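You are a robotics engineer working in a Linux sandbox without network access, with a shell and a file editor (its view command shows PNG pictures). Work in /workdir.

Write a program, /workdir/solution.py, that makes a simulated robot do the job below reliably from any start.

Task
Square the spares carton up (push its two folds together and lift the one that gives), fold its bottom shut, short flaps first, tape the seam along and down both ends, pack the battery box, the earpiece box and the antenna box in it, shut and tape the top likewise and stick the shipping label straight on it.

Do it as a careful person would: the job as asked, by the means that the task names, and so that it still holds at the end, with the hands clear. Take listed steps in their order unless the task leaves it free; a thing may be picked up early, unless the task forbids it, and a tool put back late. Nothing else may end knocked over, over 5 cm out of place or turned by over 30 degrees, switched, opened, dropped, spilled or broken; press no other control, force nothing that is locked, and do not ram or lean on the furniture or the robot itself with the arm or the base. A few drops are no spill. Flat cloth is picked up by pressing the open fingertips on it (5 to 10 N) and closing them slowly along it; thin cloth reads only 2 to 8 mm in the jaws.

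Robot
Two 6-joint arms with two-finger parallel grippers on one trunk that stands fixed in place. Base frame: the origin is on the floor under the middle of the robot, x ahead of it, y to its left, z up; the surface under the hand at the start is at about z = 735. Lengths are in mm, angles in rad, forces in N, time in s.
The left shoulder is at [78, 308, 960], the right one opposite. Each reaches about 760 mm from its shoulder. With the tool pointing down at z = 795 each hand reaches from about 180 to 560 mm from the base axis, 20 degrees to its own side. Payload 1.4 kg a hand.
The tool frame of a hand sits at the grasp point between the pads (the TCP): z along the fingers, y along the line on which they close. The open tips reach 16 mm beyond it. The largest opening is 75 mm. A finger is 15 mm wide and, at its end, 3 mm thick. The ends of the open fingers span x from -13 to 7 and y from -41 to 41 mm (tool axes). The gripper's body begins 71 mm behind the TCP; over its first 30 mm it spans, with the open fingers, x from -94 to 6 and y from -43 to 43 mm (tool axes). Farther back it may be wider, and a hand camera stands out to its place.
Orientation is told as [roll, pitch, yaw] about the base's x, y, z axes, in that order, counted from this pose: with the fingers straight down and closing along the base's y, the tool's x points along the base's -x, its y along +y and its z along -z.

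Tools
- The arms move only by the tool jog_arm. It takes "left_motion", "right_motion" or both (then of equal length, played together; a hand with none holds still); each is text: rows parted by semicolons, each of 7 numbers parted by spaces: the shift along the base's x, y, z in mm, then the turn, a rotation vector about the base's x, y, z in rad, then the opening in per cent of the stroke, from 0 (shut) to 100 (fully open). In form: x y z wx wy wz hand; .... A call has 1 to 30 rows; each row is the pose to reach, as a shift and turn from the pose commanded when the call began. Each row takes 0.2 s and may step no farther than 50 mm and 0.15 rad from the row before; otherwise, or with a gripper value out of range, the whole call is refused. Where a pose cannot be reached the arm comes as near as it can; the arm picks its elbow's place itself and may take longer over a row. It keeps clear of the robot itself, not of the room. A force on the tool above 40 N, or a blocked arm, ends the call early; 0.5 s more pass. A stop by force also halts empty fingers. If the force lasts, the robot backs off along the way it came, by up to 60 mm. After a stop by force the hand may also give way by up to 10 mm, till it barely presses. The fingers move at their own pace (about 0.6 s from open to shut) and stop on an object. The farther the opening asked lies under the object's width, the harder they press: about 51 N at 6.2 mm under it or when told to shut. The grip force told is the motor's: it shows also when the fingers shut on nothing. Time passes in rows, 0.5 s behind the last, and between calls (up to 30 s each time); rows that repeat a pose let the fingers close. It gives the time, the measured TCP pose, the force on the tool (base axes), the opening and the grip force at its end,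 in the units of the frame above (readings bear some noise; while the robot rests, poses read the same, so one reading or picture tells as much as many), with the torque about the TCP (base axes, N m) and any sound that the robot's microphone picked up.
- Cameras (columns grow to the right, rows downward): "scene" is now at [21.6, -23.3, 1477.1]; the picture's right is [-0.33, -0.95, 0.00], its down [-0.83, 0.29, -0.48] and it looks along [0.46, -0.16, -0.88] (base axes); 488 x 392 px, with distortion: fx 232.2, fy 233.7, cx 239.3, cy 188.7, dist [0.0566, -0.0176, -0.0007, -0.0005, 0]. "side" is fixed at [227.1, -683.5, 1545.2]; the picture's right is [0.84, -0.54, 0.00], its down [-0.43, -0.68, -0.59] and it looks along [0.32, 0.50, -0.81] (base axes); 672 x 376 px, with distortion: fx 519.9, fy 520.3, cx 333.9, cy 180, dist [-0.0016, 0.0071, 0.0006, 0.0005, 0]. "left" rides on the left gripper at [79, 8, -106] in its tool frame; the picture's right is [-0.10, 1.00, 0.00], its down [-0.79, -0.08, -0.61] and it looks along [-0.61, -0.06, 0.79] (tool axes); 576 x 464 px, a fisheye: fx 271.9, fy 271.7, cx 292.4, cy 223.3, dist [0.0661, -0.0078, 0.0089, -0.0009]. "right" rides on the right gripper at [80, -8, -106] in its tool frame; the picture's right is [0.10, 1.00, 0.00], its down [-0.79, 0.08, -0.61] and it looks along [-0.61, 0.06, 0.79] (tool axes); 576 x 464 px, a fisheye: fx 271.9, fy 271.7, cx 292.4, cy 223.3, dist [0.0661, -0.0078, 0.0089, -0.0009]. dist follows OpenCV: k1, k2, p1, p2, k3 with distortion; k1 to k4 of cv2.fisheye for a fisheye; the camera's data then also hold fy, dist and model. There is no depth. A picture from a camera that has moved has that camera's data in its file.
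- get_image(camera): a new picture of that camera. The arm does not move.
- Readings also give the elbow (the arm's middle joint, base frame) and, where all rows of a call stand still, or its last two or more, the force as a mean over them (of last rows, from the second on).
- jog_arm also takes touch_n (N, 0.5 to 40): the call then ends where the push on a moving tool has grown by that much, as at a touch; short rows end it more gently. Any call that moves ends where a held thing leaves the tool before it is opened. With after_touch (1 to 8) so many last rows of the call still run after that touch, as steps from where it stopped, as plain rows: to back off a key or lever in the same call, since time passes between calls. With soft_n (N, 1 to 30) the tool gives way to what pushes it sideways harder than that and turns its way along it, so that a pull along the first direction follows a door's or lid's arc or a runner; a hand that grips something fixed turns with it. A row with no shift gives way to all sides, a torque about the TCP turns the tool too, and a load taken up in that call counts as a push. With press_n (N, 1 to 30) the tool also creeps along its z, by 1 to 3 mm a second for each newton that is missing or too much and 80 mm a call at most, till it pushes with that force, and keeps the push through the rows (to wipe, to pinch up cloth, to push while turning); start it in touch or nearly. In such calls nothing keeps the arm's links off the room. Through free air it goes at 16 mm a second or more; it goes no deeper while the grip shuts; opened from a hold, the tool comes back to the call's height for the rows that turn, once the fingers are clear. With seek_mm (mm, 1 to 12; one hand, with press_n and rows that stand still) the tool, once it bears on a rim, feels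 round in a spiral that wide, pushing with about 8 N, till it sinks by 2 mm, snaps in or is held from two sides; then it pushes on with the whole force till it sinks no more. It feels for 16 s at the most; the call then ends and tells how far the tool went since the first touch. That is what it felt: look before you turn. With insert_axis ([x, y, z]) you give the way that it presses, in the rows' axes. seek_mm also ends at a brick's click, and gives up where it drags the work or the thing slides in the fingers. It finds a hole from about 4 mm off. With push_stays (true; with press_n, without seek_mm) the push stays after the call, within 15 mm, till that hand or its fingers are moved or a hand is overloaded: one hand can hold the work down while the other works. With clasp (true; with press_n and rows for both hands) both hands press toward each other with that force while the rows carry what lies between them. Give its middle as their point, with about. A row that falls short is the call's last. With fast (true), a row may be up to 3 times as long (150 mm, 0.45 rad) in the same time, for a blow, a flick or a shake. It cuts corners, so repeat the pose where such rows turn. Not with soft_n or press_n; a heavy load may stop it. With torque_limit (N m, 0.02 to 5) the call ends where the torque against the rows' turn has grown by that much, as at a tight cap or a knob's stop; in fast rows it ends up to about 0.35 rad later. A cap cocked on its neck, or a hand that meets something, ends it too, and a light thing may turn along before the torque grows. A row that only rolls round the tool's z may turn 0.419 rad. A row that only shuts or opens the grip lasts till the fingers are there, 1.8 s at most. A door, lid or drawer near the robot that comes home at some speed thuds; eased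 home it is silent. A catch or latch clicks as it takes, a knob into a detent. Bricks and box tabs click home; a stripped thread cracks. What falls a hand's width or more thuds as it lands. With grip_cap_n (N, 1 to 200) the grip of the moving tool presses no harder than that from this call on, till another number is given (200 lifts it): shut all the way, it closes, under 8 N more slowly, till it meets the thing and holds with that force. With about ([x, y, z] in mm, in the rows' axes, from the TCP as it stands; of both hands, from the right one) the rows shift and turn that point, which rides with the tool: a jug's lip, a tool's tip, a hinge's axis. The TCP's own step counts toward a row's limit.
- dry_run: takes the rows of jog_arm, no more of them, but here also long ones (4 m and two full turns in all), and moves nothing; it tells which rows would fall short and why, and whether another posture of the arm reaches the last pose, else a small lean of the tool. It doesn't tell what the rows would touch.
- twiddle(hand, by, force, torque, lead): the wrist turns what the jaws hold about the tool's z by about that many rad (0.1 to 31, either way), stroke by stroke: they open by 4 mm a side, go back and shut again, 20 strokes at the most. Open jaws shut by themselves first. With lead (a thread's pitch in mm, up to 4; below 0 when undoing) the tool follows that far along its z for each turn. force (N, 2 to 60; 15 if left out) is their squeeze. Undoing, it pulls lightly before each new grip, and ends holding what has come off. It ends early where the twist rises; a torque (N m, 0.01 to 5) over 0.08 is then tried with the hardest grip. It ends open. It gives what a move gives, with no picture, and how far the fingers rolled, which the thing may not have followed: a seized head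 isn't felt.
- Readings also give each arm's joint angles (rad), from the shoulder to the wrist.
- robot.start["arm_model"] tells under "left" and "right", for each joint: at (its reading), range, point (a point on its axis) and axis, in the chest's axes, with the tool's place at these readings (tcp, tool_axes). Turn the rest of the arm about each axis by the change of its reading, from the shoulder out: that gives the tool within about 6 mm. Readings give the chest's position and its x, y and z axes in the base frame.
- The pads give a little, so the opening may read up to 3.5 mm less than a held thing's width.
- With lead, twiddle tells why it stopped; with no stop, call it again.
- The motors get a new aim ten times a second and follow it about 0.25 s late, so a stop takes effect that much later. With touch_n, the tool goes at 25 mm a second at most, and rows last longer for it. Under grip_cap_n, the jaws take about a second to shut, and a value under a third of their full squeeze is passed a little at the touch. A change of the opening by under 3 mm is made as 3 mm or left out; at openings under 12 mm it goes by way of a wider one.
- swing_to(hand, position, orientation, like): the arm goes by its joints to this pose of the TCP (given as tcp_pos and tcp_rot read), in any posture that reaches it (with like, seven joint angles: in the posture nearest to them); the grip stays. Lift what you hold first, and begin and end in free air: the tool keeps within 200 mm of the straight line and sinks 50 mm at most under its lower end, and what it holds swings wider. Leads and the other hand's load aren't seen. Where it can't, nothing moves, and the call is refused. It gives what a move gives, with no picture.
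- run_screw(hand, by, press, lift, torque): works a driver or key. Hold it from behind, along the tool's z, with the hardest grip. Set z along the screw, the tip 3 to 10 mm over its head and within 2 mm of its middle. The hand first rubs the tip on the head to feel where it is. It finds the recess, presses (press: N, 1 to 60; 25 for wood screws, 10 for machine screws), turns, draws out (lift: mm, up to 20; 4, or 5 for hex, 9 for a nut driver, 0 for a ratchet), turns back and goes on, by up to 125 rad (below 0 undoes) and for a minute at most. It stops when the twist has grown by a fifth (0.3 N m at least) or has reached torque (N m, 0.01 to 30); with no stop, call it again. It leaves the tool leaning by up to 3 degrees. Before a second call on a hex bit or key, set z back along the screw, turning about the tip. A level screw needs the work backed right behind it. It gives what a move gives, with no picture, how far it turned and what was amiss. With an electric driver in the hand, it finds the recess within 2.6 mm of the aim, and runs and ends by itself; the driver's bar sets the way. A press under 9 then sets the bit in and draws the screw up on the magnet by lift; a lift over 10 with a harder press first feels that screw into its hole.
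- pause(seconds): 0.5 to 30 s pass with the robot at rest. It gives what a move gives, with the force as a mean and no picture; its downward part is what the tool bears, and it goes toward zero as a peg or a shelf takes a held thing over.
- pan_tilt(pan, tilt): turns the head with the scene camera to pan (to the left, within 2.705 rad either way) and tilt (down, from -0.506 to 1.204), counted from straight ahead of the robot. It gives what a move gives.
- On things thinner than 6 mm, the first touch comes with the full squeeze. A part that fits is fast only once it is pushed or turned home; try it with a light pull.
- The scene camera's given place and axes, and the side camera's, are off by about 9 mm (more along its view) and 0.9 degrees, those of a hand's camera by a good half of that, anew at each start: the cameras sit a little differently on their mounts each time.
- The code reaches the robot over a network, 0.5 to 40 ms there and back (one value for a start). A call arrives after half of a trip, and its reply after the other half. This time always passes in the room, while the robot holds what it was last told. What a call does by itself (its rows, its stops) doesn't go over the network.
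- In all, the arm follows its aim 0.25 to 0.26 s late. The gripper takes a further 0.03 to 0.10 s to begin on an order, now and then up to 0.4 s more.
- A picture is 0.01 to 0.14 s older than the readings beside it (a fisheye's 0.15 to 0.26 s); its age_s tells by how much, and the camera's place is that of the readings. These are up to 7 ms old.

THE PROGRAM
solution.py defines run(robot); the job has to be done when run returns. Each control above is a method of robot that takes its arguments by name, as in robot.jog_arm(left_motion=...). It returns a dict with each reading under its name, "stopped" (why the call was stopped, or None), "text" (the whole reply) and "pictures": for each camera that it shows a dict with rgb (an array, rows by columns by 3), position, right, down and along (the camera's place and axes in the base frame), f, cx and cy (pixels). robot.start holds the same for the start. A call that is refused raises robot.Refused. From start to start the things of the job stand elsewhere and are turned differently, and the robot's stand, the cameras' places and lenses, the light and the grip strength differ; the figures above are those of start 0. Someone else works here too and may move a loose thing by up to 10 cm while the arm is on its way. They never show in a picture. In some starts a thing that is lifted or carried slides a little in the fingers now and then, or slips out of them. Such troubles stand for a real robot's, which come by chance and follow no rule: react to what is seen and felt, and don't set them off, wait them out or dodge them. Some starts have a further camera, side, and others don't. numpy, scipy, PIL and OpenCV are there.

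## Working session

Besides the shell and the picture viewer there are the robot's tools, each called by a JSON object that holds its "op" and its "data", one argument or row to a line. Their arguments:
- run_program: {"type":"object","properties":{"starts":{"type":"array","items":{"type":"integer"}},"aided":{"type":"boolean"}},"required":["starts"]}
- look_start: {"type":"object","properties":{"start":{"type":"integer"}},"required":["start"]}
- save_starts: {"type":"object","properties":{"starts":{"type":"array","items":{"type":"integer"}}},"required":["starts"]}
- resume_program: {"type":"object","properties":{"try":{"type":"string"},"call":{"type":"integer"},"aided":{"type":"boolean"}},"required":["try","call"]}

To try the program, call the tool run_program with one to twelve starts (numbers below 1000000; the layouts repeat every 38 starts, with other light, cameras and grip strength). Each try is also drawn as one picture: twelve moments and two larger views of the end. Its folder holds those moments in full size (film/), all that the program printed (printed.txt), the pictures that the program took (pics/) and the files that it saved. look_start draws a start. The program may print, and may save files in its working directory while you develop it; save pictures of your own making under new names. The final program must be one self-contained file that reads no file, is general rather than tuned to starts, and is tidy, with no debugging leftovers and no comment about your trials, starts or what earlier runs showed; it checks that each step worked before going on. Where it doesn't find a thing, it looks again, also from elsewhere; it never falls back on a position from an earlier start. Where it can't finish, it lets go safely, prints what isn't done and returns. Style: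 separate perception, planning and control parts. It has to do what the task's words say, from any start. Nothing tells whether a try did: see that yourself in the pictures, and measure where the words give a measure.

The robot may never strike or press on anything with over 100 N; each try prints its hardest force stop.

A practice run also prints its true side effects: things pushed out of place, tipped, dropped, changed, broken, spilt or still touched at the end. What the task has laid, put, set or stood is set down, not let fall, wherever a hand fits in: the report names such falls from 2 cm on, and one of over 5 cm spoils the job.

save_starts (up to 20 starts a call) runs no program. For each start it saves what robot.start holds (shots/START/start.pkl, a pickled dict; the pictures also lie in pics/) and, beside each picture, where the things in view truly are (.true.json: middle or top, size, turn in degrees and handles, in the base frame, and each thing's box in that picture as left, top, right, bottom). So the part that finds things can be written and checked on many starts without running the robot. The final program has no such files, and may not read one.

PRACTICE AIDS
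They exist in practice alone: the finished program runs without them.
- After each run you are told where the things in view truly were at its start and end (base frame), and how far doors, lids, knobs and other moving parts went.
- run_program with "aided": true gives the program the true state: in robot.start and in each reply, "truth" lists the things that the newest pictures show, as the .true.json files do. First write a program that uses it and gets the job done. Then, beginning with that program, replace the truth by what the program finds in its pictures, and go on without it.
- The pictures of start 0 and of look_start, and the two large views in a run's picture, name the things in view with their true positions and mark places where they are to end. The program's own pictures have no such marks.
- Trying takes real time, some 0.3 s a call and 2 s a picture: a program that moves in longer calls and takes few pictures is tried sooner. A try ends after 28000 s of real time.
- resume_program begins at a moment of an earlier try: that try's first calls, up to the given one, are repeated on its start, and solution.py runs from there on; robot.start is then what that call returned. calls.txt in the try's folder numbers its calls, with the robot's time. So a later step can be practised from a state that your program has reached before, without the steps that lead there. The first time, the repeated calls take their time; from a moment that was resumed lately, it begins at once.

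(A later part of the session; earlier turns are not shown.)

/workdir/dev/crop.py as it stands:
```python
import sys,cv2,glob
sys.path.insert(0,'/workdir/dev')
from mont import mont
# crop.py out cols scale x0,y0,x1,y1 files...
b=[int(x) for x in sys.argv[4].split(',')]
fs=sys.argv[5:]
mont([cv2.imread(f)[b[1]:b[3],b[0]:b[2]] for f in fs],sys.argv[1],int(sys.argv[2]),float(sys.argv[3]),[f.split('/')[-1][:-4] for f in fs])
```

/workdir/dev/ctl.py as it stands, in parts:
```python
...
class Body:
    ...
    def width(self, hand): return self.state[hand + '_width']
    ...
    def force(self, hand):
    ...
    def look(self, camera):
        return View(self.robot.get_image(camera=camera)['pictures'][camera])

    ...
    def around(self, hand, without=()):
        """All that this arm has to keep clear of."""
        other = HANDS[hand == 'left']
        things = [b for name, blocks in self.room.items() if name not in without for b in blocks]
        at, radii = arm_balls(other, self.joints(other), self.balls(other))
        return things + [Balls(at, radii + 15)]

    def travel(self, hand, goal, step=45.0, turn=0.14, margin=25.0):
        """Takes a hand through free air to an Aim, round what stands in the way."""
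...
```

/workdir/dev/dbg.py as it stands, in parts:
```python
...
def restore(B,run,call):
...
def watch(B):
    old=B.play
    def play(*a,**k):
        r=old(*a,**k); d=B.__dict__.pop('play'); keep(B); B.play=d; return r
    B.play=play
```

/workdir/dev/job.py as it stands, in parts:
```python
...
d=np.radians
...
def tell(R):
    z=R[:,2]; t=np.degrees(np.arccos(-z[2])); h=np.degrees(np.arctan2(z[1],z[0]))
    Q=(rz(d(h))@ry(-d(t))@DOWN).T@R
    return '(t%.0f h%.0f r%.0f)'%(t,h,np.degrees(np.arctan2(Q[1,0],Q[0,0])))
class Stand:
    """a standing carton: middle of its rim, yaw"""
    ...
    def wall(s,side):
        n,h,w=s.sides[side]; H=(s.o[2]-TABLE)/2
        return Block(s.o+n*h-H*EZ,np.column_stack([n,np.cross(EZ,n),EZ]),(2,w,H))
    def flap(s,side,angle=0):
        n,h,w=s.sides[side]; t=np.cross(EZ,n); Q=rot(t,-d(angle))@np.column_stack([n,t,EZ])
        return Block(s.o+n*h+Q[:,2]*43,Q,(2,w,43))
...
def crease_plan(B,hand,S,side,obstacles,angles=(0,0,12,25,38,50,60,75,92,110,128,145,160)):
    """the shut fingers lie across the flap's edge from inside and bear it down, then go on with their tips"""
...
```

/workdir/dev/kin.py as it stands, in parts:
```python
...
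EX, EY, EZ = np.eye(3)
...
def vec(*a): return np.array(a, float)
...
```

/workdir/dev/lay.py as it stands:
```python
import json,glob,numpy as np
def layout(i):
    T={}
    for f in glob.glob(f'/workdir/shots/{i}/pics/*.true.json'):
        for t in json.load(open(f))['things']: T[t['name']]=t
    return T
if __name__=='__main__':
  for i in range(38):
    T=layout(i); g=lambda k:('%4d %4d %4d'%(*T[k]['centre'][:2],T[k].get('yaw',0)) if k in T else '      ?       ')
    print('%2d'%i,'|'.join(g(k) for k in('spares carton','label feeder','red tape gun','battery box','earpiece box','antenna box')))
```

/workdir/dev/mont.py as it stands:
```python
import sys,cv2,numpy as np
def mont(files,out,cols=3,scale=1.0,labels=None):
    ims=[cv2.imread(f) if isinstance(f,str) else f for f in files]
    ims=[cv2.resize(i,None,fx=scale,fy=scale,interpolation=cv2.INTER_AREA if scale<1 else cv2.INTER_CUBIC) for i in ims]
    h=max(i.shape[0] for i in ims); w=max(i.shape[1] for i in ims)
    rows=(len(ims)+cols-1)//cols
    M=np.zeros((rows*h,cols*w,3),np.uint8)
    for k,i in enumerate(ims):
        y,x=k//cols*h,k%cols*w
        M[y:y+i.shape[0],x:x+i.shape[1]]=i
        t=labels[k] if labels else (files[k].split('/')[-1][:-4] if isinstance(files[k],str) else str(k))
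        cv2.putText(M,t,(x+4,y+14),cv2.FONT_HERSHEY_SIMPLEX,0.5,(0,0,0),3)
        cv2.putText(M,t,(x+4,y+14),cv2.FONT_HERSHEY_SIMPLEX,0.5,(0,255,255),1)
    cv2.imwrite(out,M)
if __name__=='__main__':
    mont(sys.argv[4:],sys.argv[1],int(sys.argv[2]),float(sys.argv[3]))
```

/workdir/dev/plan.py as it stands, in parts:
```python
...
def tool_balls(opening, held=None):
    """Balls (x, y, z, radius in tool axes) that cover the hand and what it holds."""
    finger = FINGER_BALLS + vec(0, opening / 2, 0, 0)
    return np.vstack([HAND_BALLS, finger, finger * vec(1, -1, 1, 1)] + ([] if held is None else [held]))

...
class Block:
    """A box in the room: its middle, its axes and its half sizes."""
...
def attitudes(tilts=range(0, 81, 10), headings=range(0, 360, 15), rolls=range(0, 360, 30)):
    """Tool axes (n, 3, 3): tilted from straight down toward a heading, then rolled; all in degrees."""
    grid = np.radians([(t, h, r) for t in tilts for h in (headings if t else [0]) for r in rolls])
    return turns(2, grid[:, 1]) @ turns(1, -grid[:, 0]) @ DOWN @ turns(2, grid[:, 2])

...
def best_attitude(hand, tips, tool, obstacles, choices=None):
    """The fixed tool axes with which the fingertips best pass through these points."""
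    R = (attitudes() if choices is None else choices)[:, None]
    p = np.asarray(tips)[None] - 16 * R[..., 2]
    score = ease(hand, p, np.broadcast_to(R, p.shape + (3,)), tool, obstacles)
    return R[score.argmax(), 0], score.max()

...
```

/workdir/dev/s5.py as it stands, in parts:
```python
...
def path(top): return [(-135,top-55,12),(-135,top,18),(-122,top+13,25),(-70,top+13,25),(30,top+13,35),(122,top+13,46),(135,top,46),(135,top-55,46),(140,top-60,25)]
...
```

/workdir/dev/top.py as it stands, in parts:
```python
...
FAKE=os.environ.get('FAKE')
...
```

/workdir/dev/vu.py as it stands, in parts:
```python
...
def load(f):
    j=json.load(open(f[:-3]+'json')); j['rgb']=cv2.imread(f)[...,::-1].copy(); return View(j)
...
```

View /workdir/v/a.png

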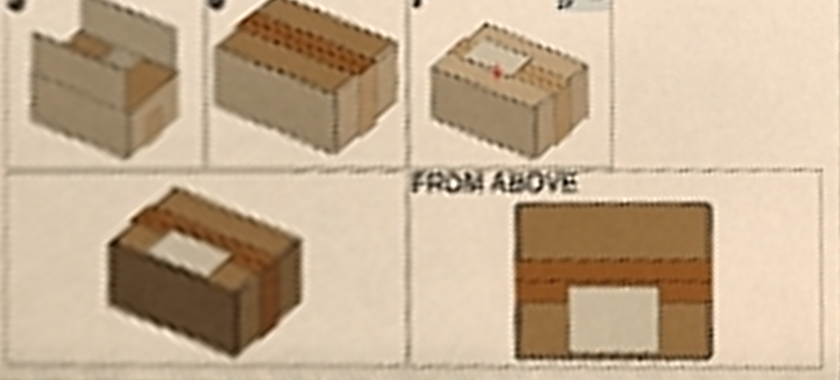

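{"op": "resume_program", "data": {
  "try": "073_start14",
  "call": 562,
  "aided": true
}}

```text
start 14: the program ran to its end; ended at 769 s after 18 calls; force stops 0; side effects: ship label is still touched; picture: runs/074_start14/film.png
truly, at the start (base frame, mm): spares carton middle [450.0, -95.0, 737.0], turned -90.0 degrees; battery box middle [361.0, 78.0, 749.0], turned -26.0 degrees; spares carton inside top [405.0, -95.0, 823.0], turned -90.0 degrees; earpiece box middle [301.0, 179.0, 751.0], turned 46.0 degrees; antenna box middle [401.0, 253.0, 748.0], turned -83.0 degrees; shipping label middle [600.0, 150.0, 810.0], turned -90.0 degrees; spares carton front bottom flap middle [356.0, -95.0, 737.0], turned to 0.0 degrees (shut 90.0, open 0.0); spares carton left bottom flap middle [360.0, -60.0, 744.0], turned to 0.0 degrees (shut 90.0, open 0.0); spares carton back bottom flap middle [356.0, -265.0, 747.0], turned to 0.0 degrees (shut 90.0, open 0.0); spares carton left wall middle [450.0, -60.0, 744.0], turned to 2.0 degrees (shut 90.0, open 0.0); spares carton right bottom flap middle [360.0, -300.0, 740.0], turned to -0.0 degrees (shut 90.0, open 0.0); spares carton back wall middle [450.0, -265.0, 747.0], turned to 178.0 degrees (shut 90.0, open 0.0); spares carton right wall middle [450.0, -300.0, 740.0], turned to 2.0 degrees (shut 90.0, open 0.0); label feeder middle [626.0, 150.0, 772.0], turned -90.0 degrees; spares carton left top flap middle [540.0, -60.0, 744.0], turned to 0.0 degrees (shut 90.0, open 0.0); spares carton front top flap middle [544.0, -95.0, 737.0], turned to 0.0 degrees (shut 90.0, open 0.0)
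truly, at the end (base frame, mm): spares carton middle [545.0, -88.0, 787.0], turned -44.0 degrees; shipping label middle [490.0, 150.0, 879.0], turned -90.0 degrees; red tape gun middle [439.0, -478.0, 764.0], turned 45.0 degrees; label feeder middle [626.0, 150.0, 772.0], turned -90.0 degrees; spares carton left wall middle [397.0, -67.0, 787.0], turned to 89.6 degrees (shut 90.0, open 0.0); spares carton left top flap middle [428.0, -97.0, 834.0], turned to 90.0 degrees (shut 90.0, open 0.0); spares carton front top flap middle [515.0, -119.0, 838.0], turned to 90.3 degrees (shut 90.0, open 0.0); spares carton back wall middle [426.0, -214.0, 787.0], turned to 90.4 degrees (shut 90.0, open 0.0); spares carton back top flap middle [455.0, -183.0, 838.0], turned to 90.2 degrees (shut 90.0, open 0.0); spares carton right top flap middle [542.0, -206.0, 834.0], turned to 90.0 degrees (shut 90.0, open 0.0); spares carton right wall middle [573.0, -235.0, 787.0], turned to 89.6 degrees (shut 90.0, open 0.0)
truly, parts that move: spares carton front bottom flap turns from 90 (shut) to 0 (open) degrees: 0 at the start, 0 to 0 on the way, 0 at the end; spares carton left bottom flap turns from 90 (shut) to 0 (open) degrees: 0 at the start, 0 to 89.7 on the way, 89.7 at the end; spares carton back bottom flap turns from 90 (shut) to 0 (open) degrees: 0 at the start, 0 to 0 on the way, 0 at the end; spares carton left wall turns from 90 (shut) to 0 (open) degrees: 2 at the start, 2 to 89.6 on the way, 89.6 at the end; spares carton right bottom flap turns from 90 (shut) to 0 (open) degrees: -0 at the start, -0 to -0 on the way, -0 at the end; spares carton back wall turns from 90 (shut) to 0 (open) degrees: 178 at the start, 90.4 to 178 on the way, 90.4 at the end; spares carton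 right wall turns from 90 (shut) to 0 (open) degrees: 2 at the start, 2 to 89.6 on the way, 89.6 at the end; spares carton left top flap turns from 90 (shut) to 0 (open) degrees: 0 at the start, 0 to 90 on the way, 90 at the end
```

```bash
cd /workdir; grep "^>" runs/074*/log.txt | cut -c1-330; python3 dev/crop.py v/a.png 4 1.2 150,0,480,300 $(ls runs/074*/pics/*left.png | tail -8); python3 dev/crop.py v/b.png 2 3 230,0,460,130 $(ls runs/074*/pics/*side.png | tail -2);  python3 -c "
import cv2,numpy as np
a=cv2.imread('v/a.png'); b=cv2.imread('v/b.png'); w=max(a.shape[1],b.shape[1]); f=lambda x:np.pad(x,((0,0),(0,w-x.shape[1]),(0,0))); cv2.imwrite('v/a.png',np.vstack([f(a),f(b)]))"
```

```text
> at [600.0, 150.0, 810.0] [76.0, 114.0, 0.0] -90.0 0 [809.0, 811.0] [-0.2 -0.1  0.2] w22.3 
> in [600.0, 150.0, 810.0] [76.0, 114.0, 0.0] -90.0 0 [809.0, 811.0] [ 0.7  0.  -0.2] w22.3 
> shut [601.0, 150.0, 816.0] [76.0, 114.0, 0.0] -90.0 0 [810.0, 822.0] [-0.1 -0.1 -0.5] w0.2 
> (-15, 3) [588.0, 152.0, 817.0] [76.0, 114.0, 0.0] -90.0 0 [810.0, 823.0] [-2.1 -0.2  0.2] w0.2 
> (-40, 8) [562.0, 150.0, 819.0] [76.0, 114.0, 0.0] -90.0 5 [810.0, 828.0] [-1.9  0.   0.5] w0.2 
> (-70, 15) [531.0, 151.0, 821.0] [76.0, 114.0, 0.0] -90.0 8 [809.0, 832.0] [-1.6 -0.   0.5] w0.2 
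> (-100, 30) [492.0, 150.0, 813.0] [76.0, 114.0, 0.0] -90.0 40 [778.0, 847.0] [-1.7 -0.2  0.9] w0.2 
> (-100, 100) [490.0, 150.0, 880.0] [76.0, 114.0, 0.0] -90.0 42 [844.0, 915.0] [-2.  -0.2  0.9] w0.2 
```

View /workdir/v/a.png

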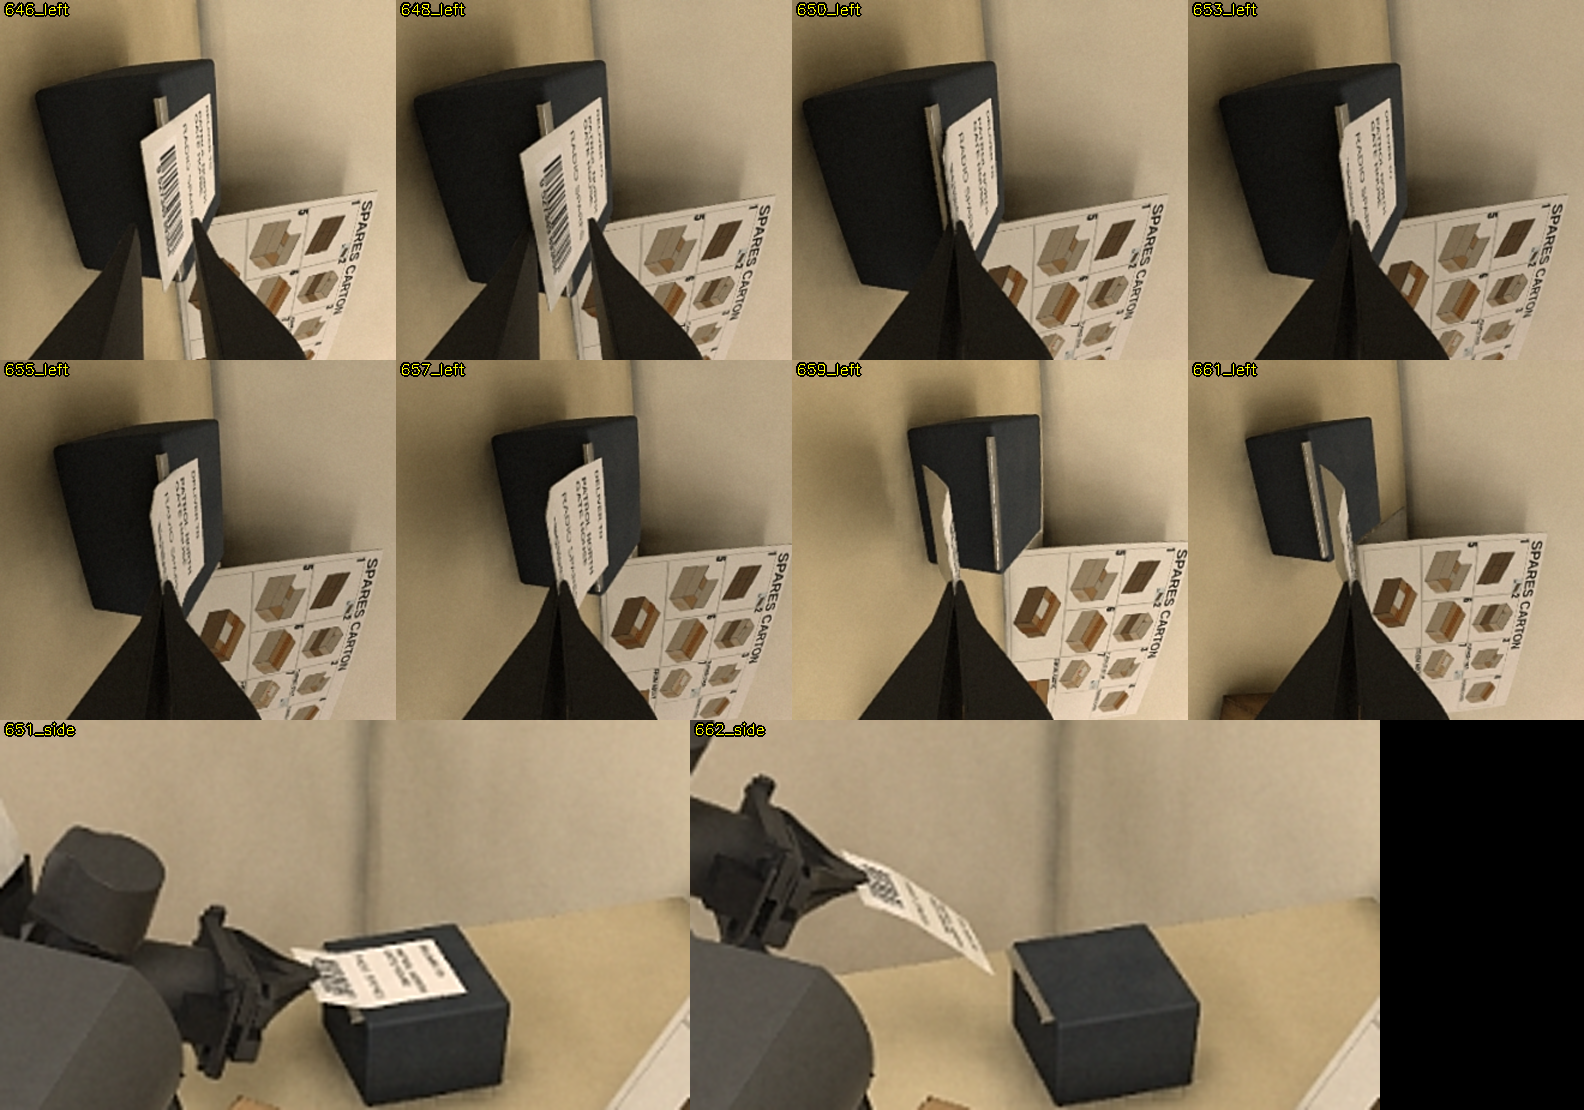

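```bash
cd /workdir; tail -1 runs/074*/calls.txt; cat > dev/label.py <<'E'
from top import *
def lab(robot,B,S,tag,cam='side'):
    B.look(cam)
    if FAKE: return
    t=robot.truth['shipping label']; log('>',tag,(S.R.T@(vec(*t['centre'])-S.o)).round(),t['yaw'],t['tilt'],np.array(t['foot_top_z'])-S.o[2],(S.R.T@B.force('left')).round(1),B.force('right').round(1),'w%.1f'%B.width('left'),B.state.get('heard',''))
E
cat > solution.py <<'E'
import sys,os
sys.path.insert(0,'/workdir/dev')
from label import *
def run(robot):
    robot=Spy(robot); B=Body(robot); restore(B,'074',580); watch(B)
    S=Stand(485,-151,836,d(-44)); N=44
    at=lambda s,z,t,**k:tip(S.o+s*S.a+N*S.b+z*EZ,S.R@att(t,0,90),**k)
    B.go(left=Aim(B.aim['left'].p+40*EZ)); B.go(left=at(-30,110,72),step=25,turn=0.08); lab(robot,B,S,'over')
    for w in((-30,65,72),(-33,50,72),(-37,35,70),(-40,22,66),(-40,12,62)):
        B.go(left=at(*w),step=5); lab(robot,B,S,w)
    B.look('scene')
    T=np.array([S.o+s*S.a+N*S.b+z*EZ for s,z in((35,50),(35,4))])
    R,sc=best_attitude('right',T,tool_balls(0),B.around('right',['carton','shipping label']),attitudes(range(0,61,10),range(0,360,15),(0,))); log(tell(R),sc)
    B.travel('right',tip(T[0],R,grip=0)); B.go(right=[tip(T[1]+4*EZ,R),tip(T[1],R,push=-8*EZ)],step=8); lab(robot,B,S,'pressed')
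    B.go(left=[at(-40,16,62,grip=14)]*4); lab(robot,B,S,'open')
    for s in(-50,-62,-80,-120): B.go(left=at(s,16+(-40-s)*.25,62),step=4); lab(robot,B,S,s)
    B.travel('left',Aim(vec(330,330,950),att(20,0,0)))
    B.go(right=tip(T[0],R,push=NONE)); lab(robot,B,S,'free');  B.travel('right',Aim(vec(330,-480,950),att(20,0,0))); B.look('scene'); lab(robot,B,S,'free')
E
python3 dev/fake.py 074 580 2>&1 | tail -3
```

```text
580 769.4 s get_image
fake ok
```

{"op": "resume_program", "data": {
  "try": "074_start14",
  "call": 580,
  "aided": true
}}

```text
start 14: the program ran to its end; ended at 802 s after 33 calls; force stops 0; side effects: none; picture: runs/075_start14/film.png
truly, at the start (base frame, mm): spares carton middle [450.0, -95.0, 737.0], turned -90.0 degrees; battery box middle [361.0, 78.0, 749.0], turned -26.0 degrees; spares carton inside top [405.0, -95.0, 823.0], turned -90.0 degrees; earpiece box middle [301.0, 179.0, 751.0], turned 46.0 degrees; antenna box middle [401.0, 253.0, 748.0], turned -83.0 degrees; shipping label middle [600.0, 150.0, 810.0], turned -90.0 degrees; spares carton front bottom flap middle [356.0, -95.0, 737.0], turned to 0.0 degrees (shut 90.0, open 0.0); spares carton left bottom flap middle [360.0, -60.0, 744.0], turned to 0.0 degrees (shut 90.0, open 0.0); spares carton back bottom flap middle [356.0, -265.0, 747.0], turned to 0.0 degrees (shut 90.0, open 0.0); spares carton left wall middle [450.0, -60.0, 744.0], turned to 2.0 degrees (shut 90.0, open 0.0); spares carton right bottom flap middle [360.0, -300.0, 740.0], turned to -0.0 degrees (shut 90.0, open 0.0); spares carton back wall middle [450.0, -265.0, 747.0], turned to 178.0 degrees (shut 90.0, open 0.0); spares carton right wall middle [450.0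, -300.0, 740.0], turned to 2.0 degrees (shut 90.0, open 0.0); label feeder middle [626.0, 150.0, 772.0], turned -90.0 degrees; spares carton left top flap middle [540.0, -60.0, 744.0], turned to 0.0 degrees (shut 90.0, open 0.0); spares carton front top flap middle [544.0, -95.0, 737.0], turned to 0.0 degrees (shut 90.0, open 0.0)
truly, at the end (base frame, mm): spares carton middle [545.0, -88.0, 787.0], turned -44.0 degrees; shipping label middle [513.0, -120.0, 840.0], turned -134.0 degrees; red tape gun middle [439.0, -478.0, 764.0], turned 45.0 degrees; spares carton back wall middle [426.0, -215.0, 787.0], turned to 90.4 degrees (shut 90.0, open 0.0); spares carton back top flap middle [455.0, -183.0, 838.0], turned to 90.2 degrees (shut 90.0, open 0.0); spares carton right top flap middle [542.0, -206.0, 834.0], turned to 90.0 degrees (shut 90.0, open 0.0); spares carton right wall middle [573.0, -235.0, 787.0], turned to 89.6 degrees (shut 90.0, open 0.0); label feeder middle [626.0, 150.0, 772.0], turned -90.0 degrees; spares carton left top flap middle [428.0, -97.0, 834.0], turned to 90.0 degrees (shut 90.0, open 0.0); spares carton front top flap middle [515.0, -119.0, 838.0], turned to 90.3 degrees (shut 90.0, open 0.0); spares carton left wall middle [397.0, -68.0, 787.0], turned to 89.6 degrees (shut 90.0, open 0.0)
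truly, parts that move: spares carton front bottom flap turns from 90 (shut) to 0 (open) degrees: 0 at the start, 0 to 0 on the way, 0 at the end; spares carton left bottom flap turns from 90 (shut) to 0 (open) degrees: 0 at the start, 0 to 0 on the way, 0 at the end; spares carton back bottom flap turns from 90 (shut) to 0 (open) degrees: 0 at the start, 0 to 0 on the way, 0 at the end; spares carton left wall turns from 90 (shut) to 0 (open) degrees: 2 at the start, 2 to 89.6 on the way, 89.6 at the end; spares carton right bottom flap turns from 90 (shut) to 0 (open) degrees: -0 at the start, -0 to -0 on the way, -0 at the end; spares carton back wall turns from 90 (shut) to 0 (open) degrees: 178 at the start, 90.4 to 178 on the way, 90.4 at the end; spares carton right wall turns from 90 (shut) to 0 (open) degrees: 2 at the start, 2 to 89.6 on the way, 89.6 at the end; spares carton left top flap turns from 90 (shut) to 0 (open) degrees: 0 at the start, 0 to 90 on the way, 90 at the end
```

```bash
cd /workdir; grep "^>\|^(t" runs/075*/log.txt | sed 's/  */ /g' | cut -c1-130; python3 dev/crop.py v/a.png 4 2 240,70,440,230 $(ls runs/075*/pics/*side.png | tail -14 | sed -n '2p;4p;6p;7p;8p;10p;12p;13p'); python3 dev/crop.py v/b.png 1 3 130,90,380,250 $(ls runs/075*/pics/*scene.png | tail -1);  python3 -c "
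import cv2,numpy as np
a=cv2.imread('v/a.png'); b=cv2.imread('v/b.png'); w=max(a.shape[1],b.shape[1]); f=lambda x:np.pad(x,((0,0),(0,w-x.shape[1]),(0,0))); cv2.imwrite('v/a.png',np.vstack([f(a),f(b)]))"
```

```text
> over [ 2. 45. 90.] -133.0 32 [ 63. 118.] [ 1.2 0.1 -0.3] [ 0. -0.2 0. ] w0.2 
> (-30, 65, 72) [ 4. 43. 48.] -134.0 33 [20. 76.] [-0.4 -0.3 0.2] [ 0. -0.2 0. ] w0.2 
> (-33, 50, 72) [ 2. 44. 33.] -134.0 33 [ 5. 61.] [-1.2 -0.4 0.6] [ 0. -0.2 0. ] w0.2 
> (-37, 35, 70) [ 1. 42. 25.] -134.0 24 [ 3. 47.] [ 0.7 0.1 -0.2] [ 0. -0.2 0. ] w0.2 
> (-40, 22, 66) [-1. 42. 17.] -134.0 13 [ 3. 31.] [0.2 0. 0.1] [ 0. -0.1 0. ] w0.2 
> (-40, 12, 62) [ 1. 41. 13.] -134.0 2 [ 3. 23.] [ 0.5 0.1 -0.4] [ 0. -0.2 0. ] w0.2 
(t50 h75 r-0) 1.65
> pressed [ 1. 41. 13.] -134.0 1 [ 3. 22.] [ 0.6 0.1 -0.3] [ 0. 0.3 -9.7] w0.2 
> open [-1. 41. 10.] -134.0 0 [ 3. 16.] [-2.3 -0.6 1.5] [-0. 0. -9.6] w10.1 
> -50 [-1. 41. 9.] -134.0 0 [ 3. 15.] [-2.3 -0.6 1.8] [ 0.1 0.1 -9.6] w10.1 
> -62 [-1. 42. 4.] -134.0 0 [3. 5.] [-1.8 -0.5 1.4] [ 0.1 0.1 -9.6] w10.1 
> -80 [-1. 42. 4.] -134.0 0 [3. 5.] [-4. -1. 2.7] [ 0.1 0.1 -9.6] w10.1 
> -120 [-1. 42. 4.] -134.0 0 [3. 5.] [-2.9 -0.6 1.7] [ 0.1 0.1 -9.6] w10.1 
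> free [-1. 42. 4.] -134.0 0 [3. 5.] [ 0. -0.1 0.4] [-0.3 -1.6 1.7] w10.1 
> free [-1. 42. 4.] -134.0 0 [3. 5.] [ 0. -0.1 0.4] [-0.4 0.2 1.2] w10.1 
```

View /workdir/v/a.png

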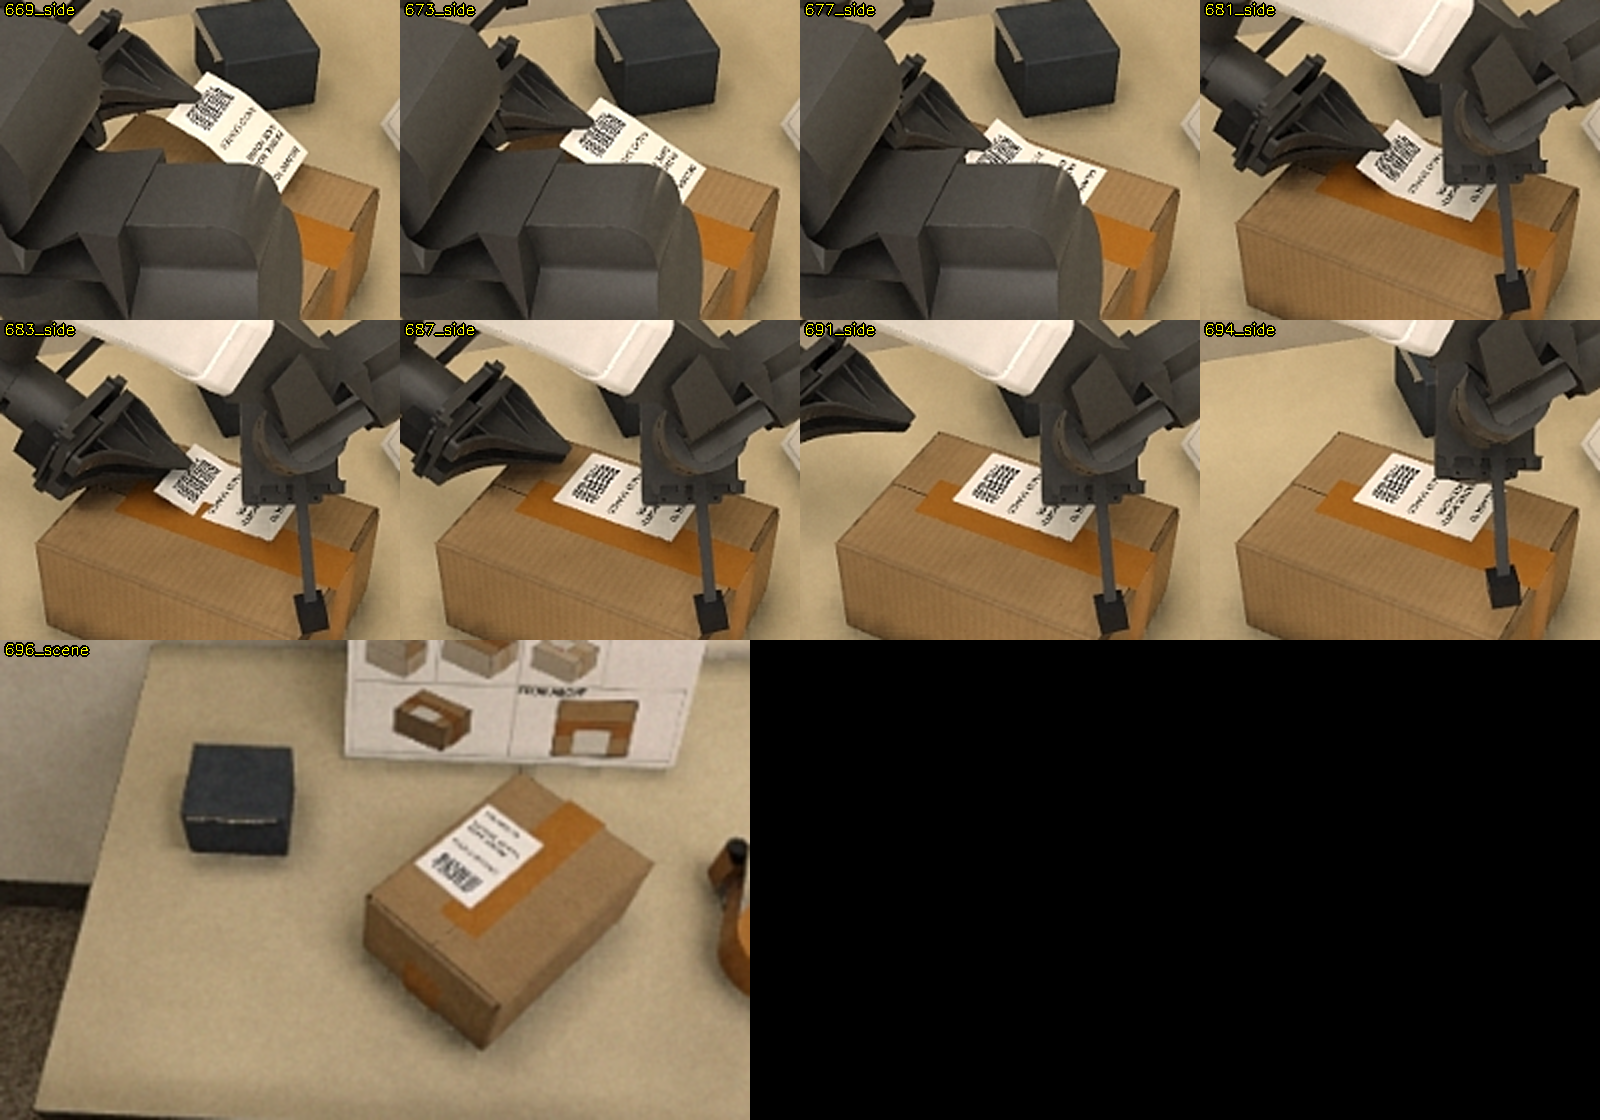

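```bash
cd /workdir
for r in 014 015 022; do echo "== $r"; tail -n +3 runs/$r*/solution.py; done; python3 dev/lay.py
```

```text
== 014
from dbg import *
from ctl import *
def run(robot):
    robot=Spy(robot); B=Body(robot); watch(B)
    c=vec(450,-95,735); a=np.radians(-90); u=vec(np.cos(a),np.sin(a),0); v=np.cross(EZ,u)
    RL=frame(-EZ+0.0*v+0.7*u,-v); RR=frame(u*0.05+v*0.05-EZ,-v)
    A=c-120*u; C=c+290*u
    tip=lambda p,R,**k: Aim(p-16*R[:,2],R,**k)
    B.jaws(left=0,right=0)
    B.travel(left=tip(A-15*u+EZ*60,RL),right=tip(C+15*u+EZ*90,RR))
    B.go(left=tip(A-15*u+EZ*2,RL,push=-2*EZ),right=tip(C+15*u+EZ*2,RR,push=-2*EZ),step=25)
    B.go(left=tip(A-2*u+EZ*2,RL,push=2*u-2*EZ),right=tip(C+2*u+EZ*2,RR,push=-2*u-2*EZ),step=10)
    B.go(left=Aim(push=8*u-3*EZ),right=Aim(push=-8*u-2*EZ),ramp=2)
    B.look('left');B.look('right');B.look('scene')
    B.go(left=Aim(push=28*u-3*EZ),right=Aim(push=-28*u),ramp=2)
    robot.brief(); log(B.force('left'),B.force('right'))
    p=B.aim['right'].p
    for h in (3,6,10,15,22,30):
        B.go(right=Aim(p+EZ*h-u*(170-np.sqrt(170**2-h*h))),step=4)
        robot.brief(h); log(B.force('left'),B.force('right'))
        if robot.truth['spares carton left wall']['now']>30 or np.linalg.norm(B.pose('left')[0]-B.pose('right')[0])<380: break
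    B.look('left');B.look('right');B.look('scene')
== 015
from dbg import *
from ctl import *
def run(robot):
    robot=Spy(robot); B=Body(robot); restore(B,'014',15); watch(B)
    c=vec(450,-95,735); a=np.radians(-90); u=vec(np.cos(a),np.sin(a),0); v=np.cross(EZ,u)
    tip=lambda p,R,**k: Aim(p-16*R[:,2],R,**k)
    Bh=c+120*u
    R0=B.aim['right'].R
    def at(th,f,low,lean=0):
        t=np.radians(th)
        R=frame(-u*lean+v*(0.05+0.25*min(th,90)/90)-EZ,-v)
        B.go(left=Aim(push=f*u-3*EZ),right=tip(Bh+170*(np.cos(t)*u+np.sin(t)*EZ)+(4+low*0.3)*u-EZ*low,R,push=-f*u),step=10,ramp=3)
        robot.brief(th); log(B.force('left'),B.force('right'))
    for th,f,low,lean in((22,14,8,0),(32,8,10,0),(45,5,14,.1),(60,3,18,.2),(75,2,20,.3),(90,2,20,.3)): at(th,f,low,lean)
    B.look('side');B.look('scene')
    for th in (80,70,60,50,40): at(th,0,20,.3)
    B.look('side');B.look('scene')
== 022
from dbg import *
from ctl import *
def run(robot):
    robot=Spy(robot); B=Body(robot); restore(B,'015',21); watch(B)
    c=vec(448,-94,735); a=np.radians(-90); u=vec(np.cos(a),np.sin(a),0); v=np.cross(EZ,u)
    tip=lambda p,R,**k: Aim(p-16*R[:,2],R,**k)
    Bh=c+120*u; A=c-120*u
    def way(th,f,down=0,off=0):
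        t=np.radians(th); d=np.cos(t)*u+np.sin(t)*EZ; n=np.sin(t)*u-np.cos(t)*EZ
        R=frame(-u*0.35+v*0.3-EZ,-v)
        p=Bh+170*d+10*u-EZ*20 if th<100 else Bh+150*d+4*n
        return tip(p+off*u,R,push=-f*n-down*EZ)
    RL=frame(-EZ+1.5*u,-v)
    B.go(left=tip(A-3*u+EZ*3,RL,push=2*u-3*EZ),turn=0.07); robot.brief('inclined')
    for th in(100,110,118):
        B.go(right=way(th,2),step=10); robot.brief(th); log(B.force('left'),B.force('right'))
    B.look('side')
    B.go(right=way(120,1,3),step=10); robot.brief(120); log(B.force('left'),B.force('right'))
    B.go(left=[Aim(push=NONE),Aim(B.aim['left'].p-u*40+EZ*30),Aim(B.aim['left'].p-u*120+EZ*200)],step=15); robot.brief('left off')
    for th in(130,140,150,160):
        B.go(right=way(th,1,3),step=10); robot.brief(th); log(B.force('right'))
    B.look('side')
    for th in range(150,60,-10):
        B.go(right=way(th,0),step=10); robot.brief(th); log(B.force('right'))
    B.robot.pause(seconds=10.0); robot.brief('later')
    B.look('side');B.look('scene')
 0       ?       |      ?       |      ?       | 464  -25    2| 484  137  156| 388  114 -113
 1       ?       |      ?       |      ?       | 393   47  164| 531  100  120| 410  171  145
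 2  469 -236  -99|      ?       |      ?       | 399  -10  -22| 375  135  -84| 530  -31 -146
 3  537 -185  -95|      ?       |      ?       | 631   -2    3| 654  159 -179| 502  131  165
 4  378  -79  -73|      ?       |      ?       | 313  308  -88| 397  179  120| 423  290  -28
 5  450 -145  -90| 626  100  -90|      ?       | 317  175 -114| 499   41 -142| 459  160   20
 6  471 -204  -91|      ?       |      ?       | 416   49  176| 546  -18  176| 567  146  -29
 7  516 -115  -98|      ?       |      ?       | 405   62   -1| 508  115  -28| 386  197   42
 8  450 -195  -90| 626   50  -90|      ?       | 331   51   -3| 438   29   89| 401  153 -157
 9  425 -102  -66|      ?       | 494 -480   19| 307  153  -84| 514  145   52| 501  250  180
10  500 -145  -90|      ?       |      ?       | 395   60    0| 520   89   39| 380  157  -27
11  474 -201  -92| 662   10  -88|      ?       | 440  -18  174| 542   96   19| 455   97 -101
12  461 -180 -105|      ?       |      ?       | 496   35   48| 590  124   93| 365   77  159
13  488 -232 -110|      ?       |      ?       | 403   66  146| 523    9 -160| 650  102   -4
14  450  -95  -90| 626  150  -90|      ?       | 361   78  -26| 301  179   46| 401  253  -83
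15  408 -106   -5| 617  274 -105|      ?       | 398  149 -104| 457  266   28| 347  303   59
16  371 -128  -64|      ?       |      ?       | 467  142  -66| 465  250  -78| 334  143   19
17  443 -152 -105|      ?       |      ?       | 332   86  -59| 467   72   -9| 459  176 -180
18  515 -261  -92|      ?       |      ?       | 454  -61  -18| 604  -65  -56| 442   84  110
19  421 -137  -84|      ?       |      ?       | 276   40 -165| 465   57   20| 415  178  -32
20  418 -141  -83|      ?       |      ?       | 487  196  176| 365   75   65| 625  212   32
21  405 -264  -59|      ?       | 515 -600   15| 372  123  168| 294  -25  -20| 491  -24  107
22  389 -172  -84|      ?       |      ?       | 391   19  104| 530  144  -97| 401  154  104
23  400  -95  -90| 576  150  -90| 414 -516   10| 295  110    0| 443   87  -73| 368  259    5
24  450 -195  -90|      ?       |      ?       | 461  121 -107| 509  -30   95| 310  107  128
25  384 -200  -78|      ?       | 486 -557    4| 434  163  146| 438    7  -88| 310   36  -66
26  500 -195  -90|      ?       |      ?       | 347   57   64| 548  -11 -172| 541  149  157
27  400 -195  -90|      ?       |      ?       | 413   -3 -147| 492  173    6| 275  130  -44
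28  432 -117  -75|      ?       |      ?       | 319  130 -111| 474   83  -88| 442  235 -121
29  474  -96  -81|      ?       |      ?       | 420  120   82| 531  117   64| 405  250   76
30  378 -159  -68|      ?       |      ?       | 296  178  -69| 503   56 -156| 541  182   -9
31  511 -139  -90|      ?       |      ?       | 592  181   49| 577   54 -124| 447   90   91
32  455  -82  -75|      ?       |      ?       | 412  124  -50| 558  122  125| 470  230   18
33  500 -245  -90|      ?       |      ?       | 371  110   52| 551  -76   65| 493   76  120
34  447 -221  -91|      ?       |      ?       | 378    4  106| 489   42   53| 380  157  142
35  360  -89  -82| 666  153 -106|      ?       | 339  114  107| 393  228   94| 500  185   65
36  421 -185  -78|      ?       |      ?       | 314  139  -75| 420   17 -120| 461  172   36
37  340 -128  -86|      ?       |      ?       | 299  106   27| 467  172   49| 343  222 -161
```

```bash
cd /workdir; python3 dev/mont.py v/a.png 4 0.85 $(for i in 1 3 6 9 11 12 15 19 27 30 33 36; do ls shots/$i/pics/*scene.png; done)
```

```text
(no output)
```

View /workdir/v/a.png

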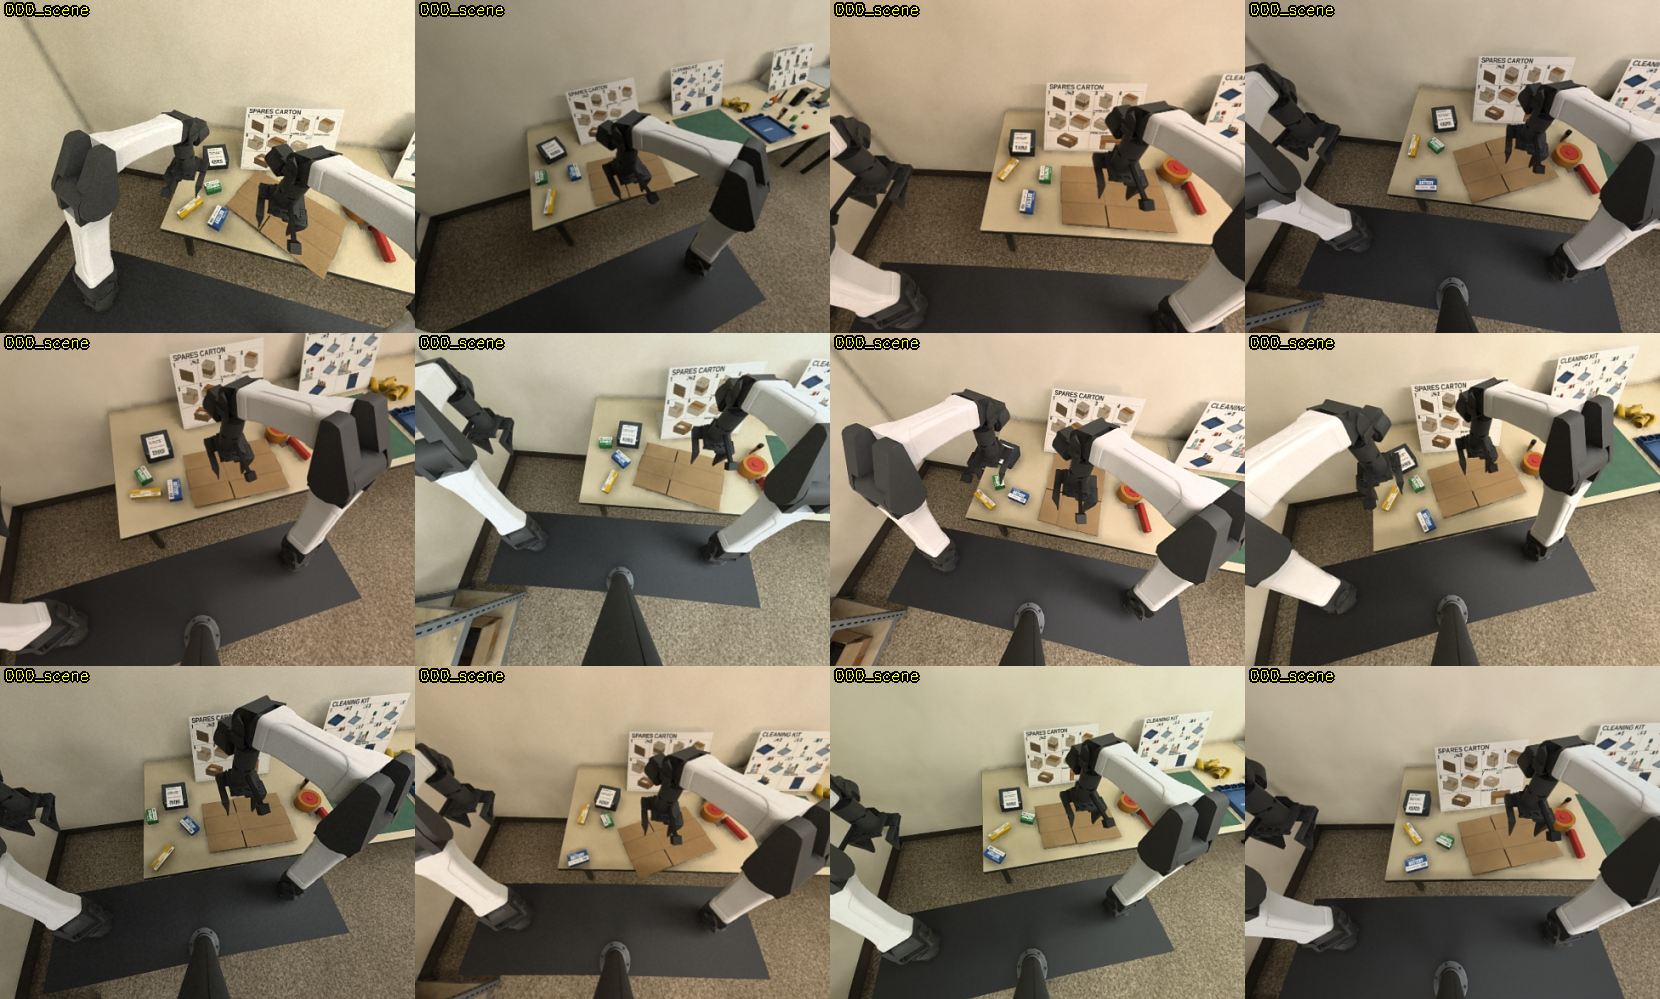

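```bash
cd /workdir/dev; cat > s11.py <<'E'
from job import *
import job
job.log=lambda *a: res.append(a[4])
table=Block((700,0,700),np.eye(3),(500,1200,35))
for rim in(920,836):
  for yaw in(-42,-47,-52,-58,-66):
    print(rim,yaw,end=': ')
    for x in(420,455,490):
        for y in(-90,-130,-170):
            S=Stand(x,y,rim,d(yaw)); res=[]
            for side,down in(('s+',[]),('s-',['s+'])):
                crease_plan(None,'right',S,side,[table]+[b for k in S.sides if k!=side for b in(S.flap(k,115*(k in down)),S.wall(k))])
            print('%4.1f/%4.1f'%tuple(map(float,res)),end=' ')
        print('|',end='')
    print()
E
python3 s11.py; python3 - <<'E'
import json,glob,numpy as np,pickle
A=[]
for i in range(38):
    j=json.load(open(f'/workdir/shots/{i}/pics/000_scene.json')); s=pickle.load(open(f'/workdir/shots/{i}/start.pkl','rb'))
    A.append([j['f'],*j['position'],*s['head pan, tilt'],*s['left_tcp_pos'],*s['right_tcp_pos']])
A=np.array(A); np.set_printoptions(precision=2,suppress=True,linewidth=200); print(A.min(0),A.max(0),sep='\n'); print(s['pictures'].keys(),s['pictures']['scene'].keys())
print(json.load(open('/workdir/shots/14/pics/000_scene.true.json'))['things'][1])
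E
```

```text
920 -42:  0.9/ 0.3  1.0/-0.1  1.0/-0.3 | 0.9/-0.1  0.9/-0.3  1.0/-0.6 | 0.9/-0.5  0.9/-0.7  0.9/-1.0 |
920 -47:  0.9/ 0.8  1.0/ 0.4  1.0/-0.0 | 0.9/ 0.4  0.9/ 0.1  1.0/-0.3 | 0.8/ 0.0  0.9/-0.3  0.9/-0.6 |
920 -52:  0.9/ 0.9  0.9/ 0.8  1.0/ 0.4 | 0.9/ 0.8  0.9/ 0.6  0.9/ 0.2 | 0.8/ 0.5  0.9/ 0.2  0.9/-0.2 |
920 -58:  0.9/ 0.9  0.9/ 0.9  1.0/ 0.8 | 0.9/ 0.9  0.9/ 0.8  0.9/ 0.7 | 0.8/ 0.8  0.9/ 0.8  0.9/ 0.4 |
920 -66:  0.9/ 1.3  0.9/ 1.2  0.9/ 0.9 | 0.9/ 1.0  0.9/ 0.9  0.9/ 0.9 | 0.8/ 0.8  0.9/ 0.8  0.9/ 0.8 |
836 -42:  1.0/ 0.8  1.0/ 0.5  1.0/ 0.1 | 1.0/ 0.7  1.0/ 0.4  1.0/-0.0 | 0.9/ 0.3  0.9/ 0.1  0.9/-0.2 |
836 -47:  1.0/ 0.8  1.0/ 0.8  1.0/ 0.5 | 1.0/ 0.8  1.0/ 0.7  1.0/ 0.4 | 0.9/ 0.8  0.9/ 0.5  1.0/ 0.2 |
836 -52:  1.0/ 0.9  1.0/ 0.8  1.0/ 0.8 | 1.0/ 0.9  1.0/ 0.8  1.0/ 0.7 | 0.9/ 0.9  0.9/ 0.8  1.0/ 0.6 |
836 -58:  1.0/ 1.3  1.0/ 1.0  1.0/ 0.8 | 1.0/ 1.3  1.0/ 0.9  1.0/ 0.8 | 0.9/ 0.9  1.0/ 0.9  1.0/ 0.8 |
836 -66:  0.9/ 1.4  1.0/ 1.4  1.0/ 1.2 | 0.9/ 1.4  1.0/ 1.4  1.0/ 1.1 | 0.9/ 1.2  1.0/ 1.3  1.0/ 1.0 |
[ 189.2    15.3   -30.   1468.8    -0.37    0.84  235.9    68.9   948.1   253.8  -274.6   949.6 ]
[ 255.7    39.4    20.6  1495.6     0.24    1.19  379.9   514.4  1017.9   372.    -61.6  1025.9 ]
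dict_keys(['scene', 'right', 'left', 'side']) dict_keys(['position', 'right', 'down', 'along', 'f', 'cx', 'cy', 'fy', 'dist', 'model', 'age_s', 'rgb'])
{'name': 'battery box', 'centre': [361.0, 78.0, 749.0], 'size': [90.0, 52.0, 28.0], 'yaw': -26.0, 'tilt': 0, 'foot_top_z': [735.0, 763.0], 'box': [208, 199, 238, 232]}
```

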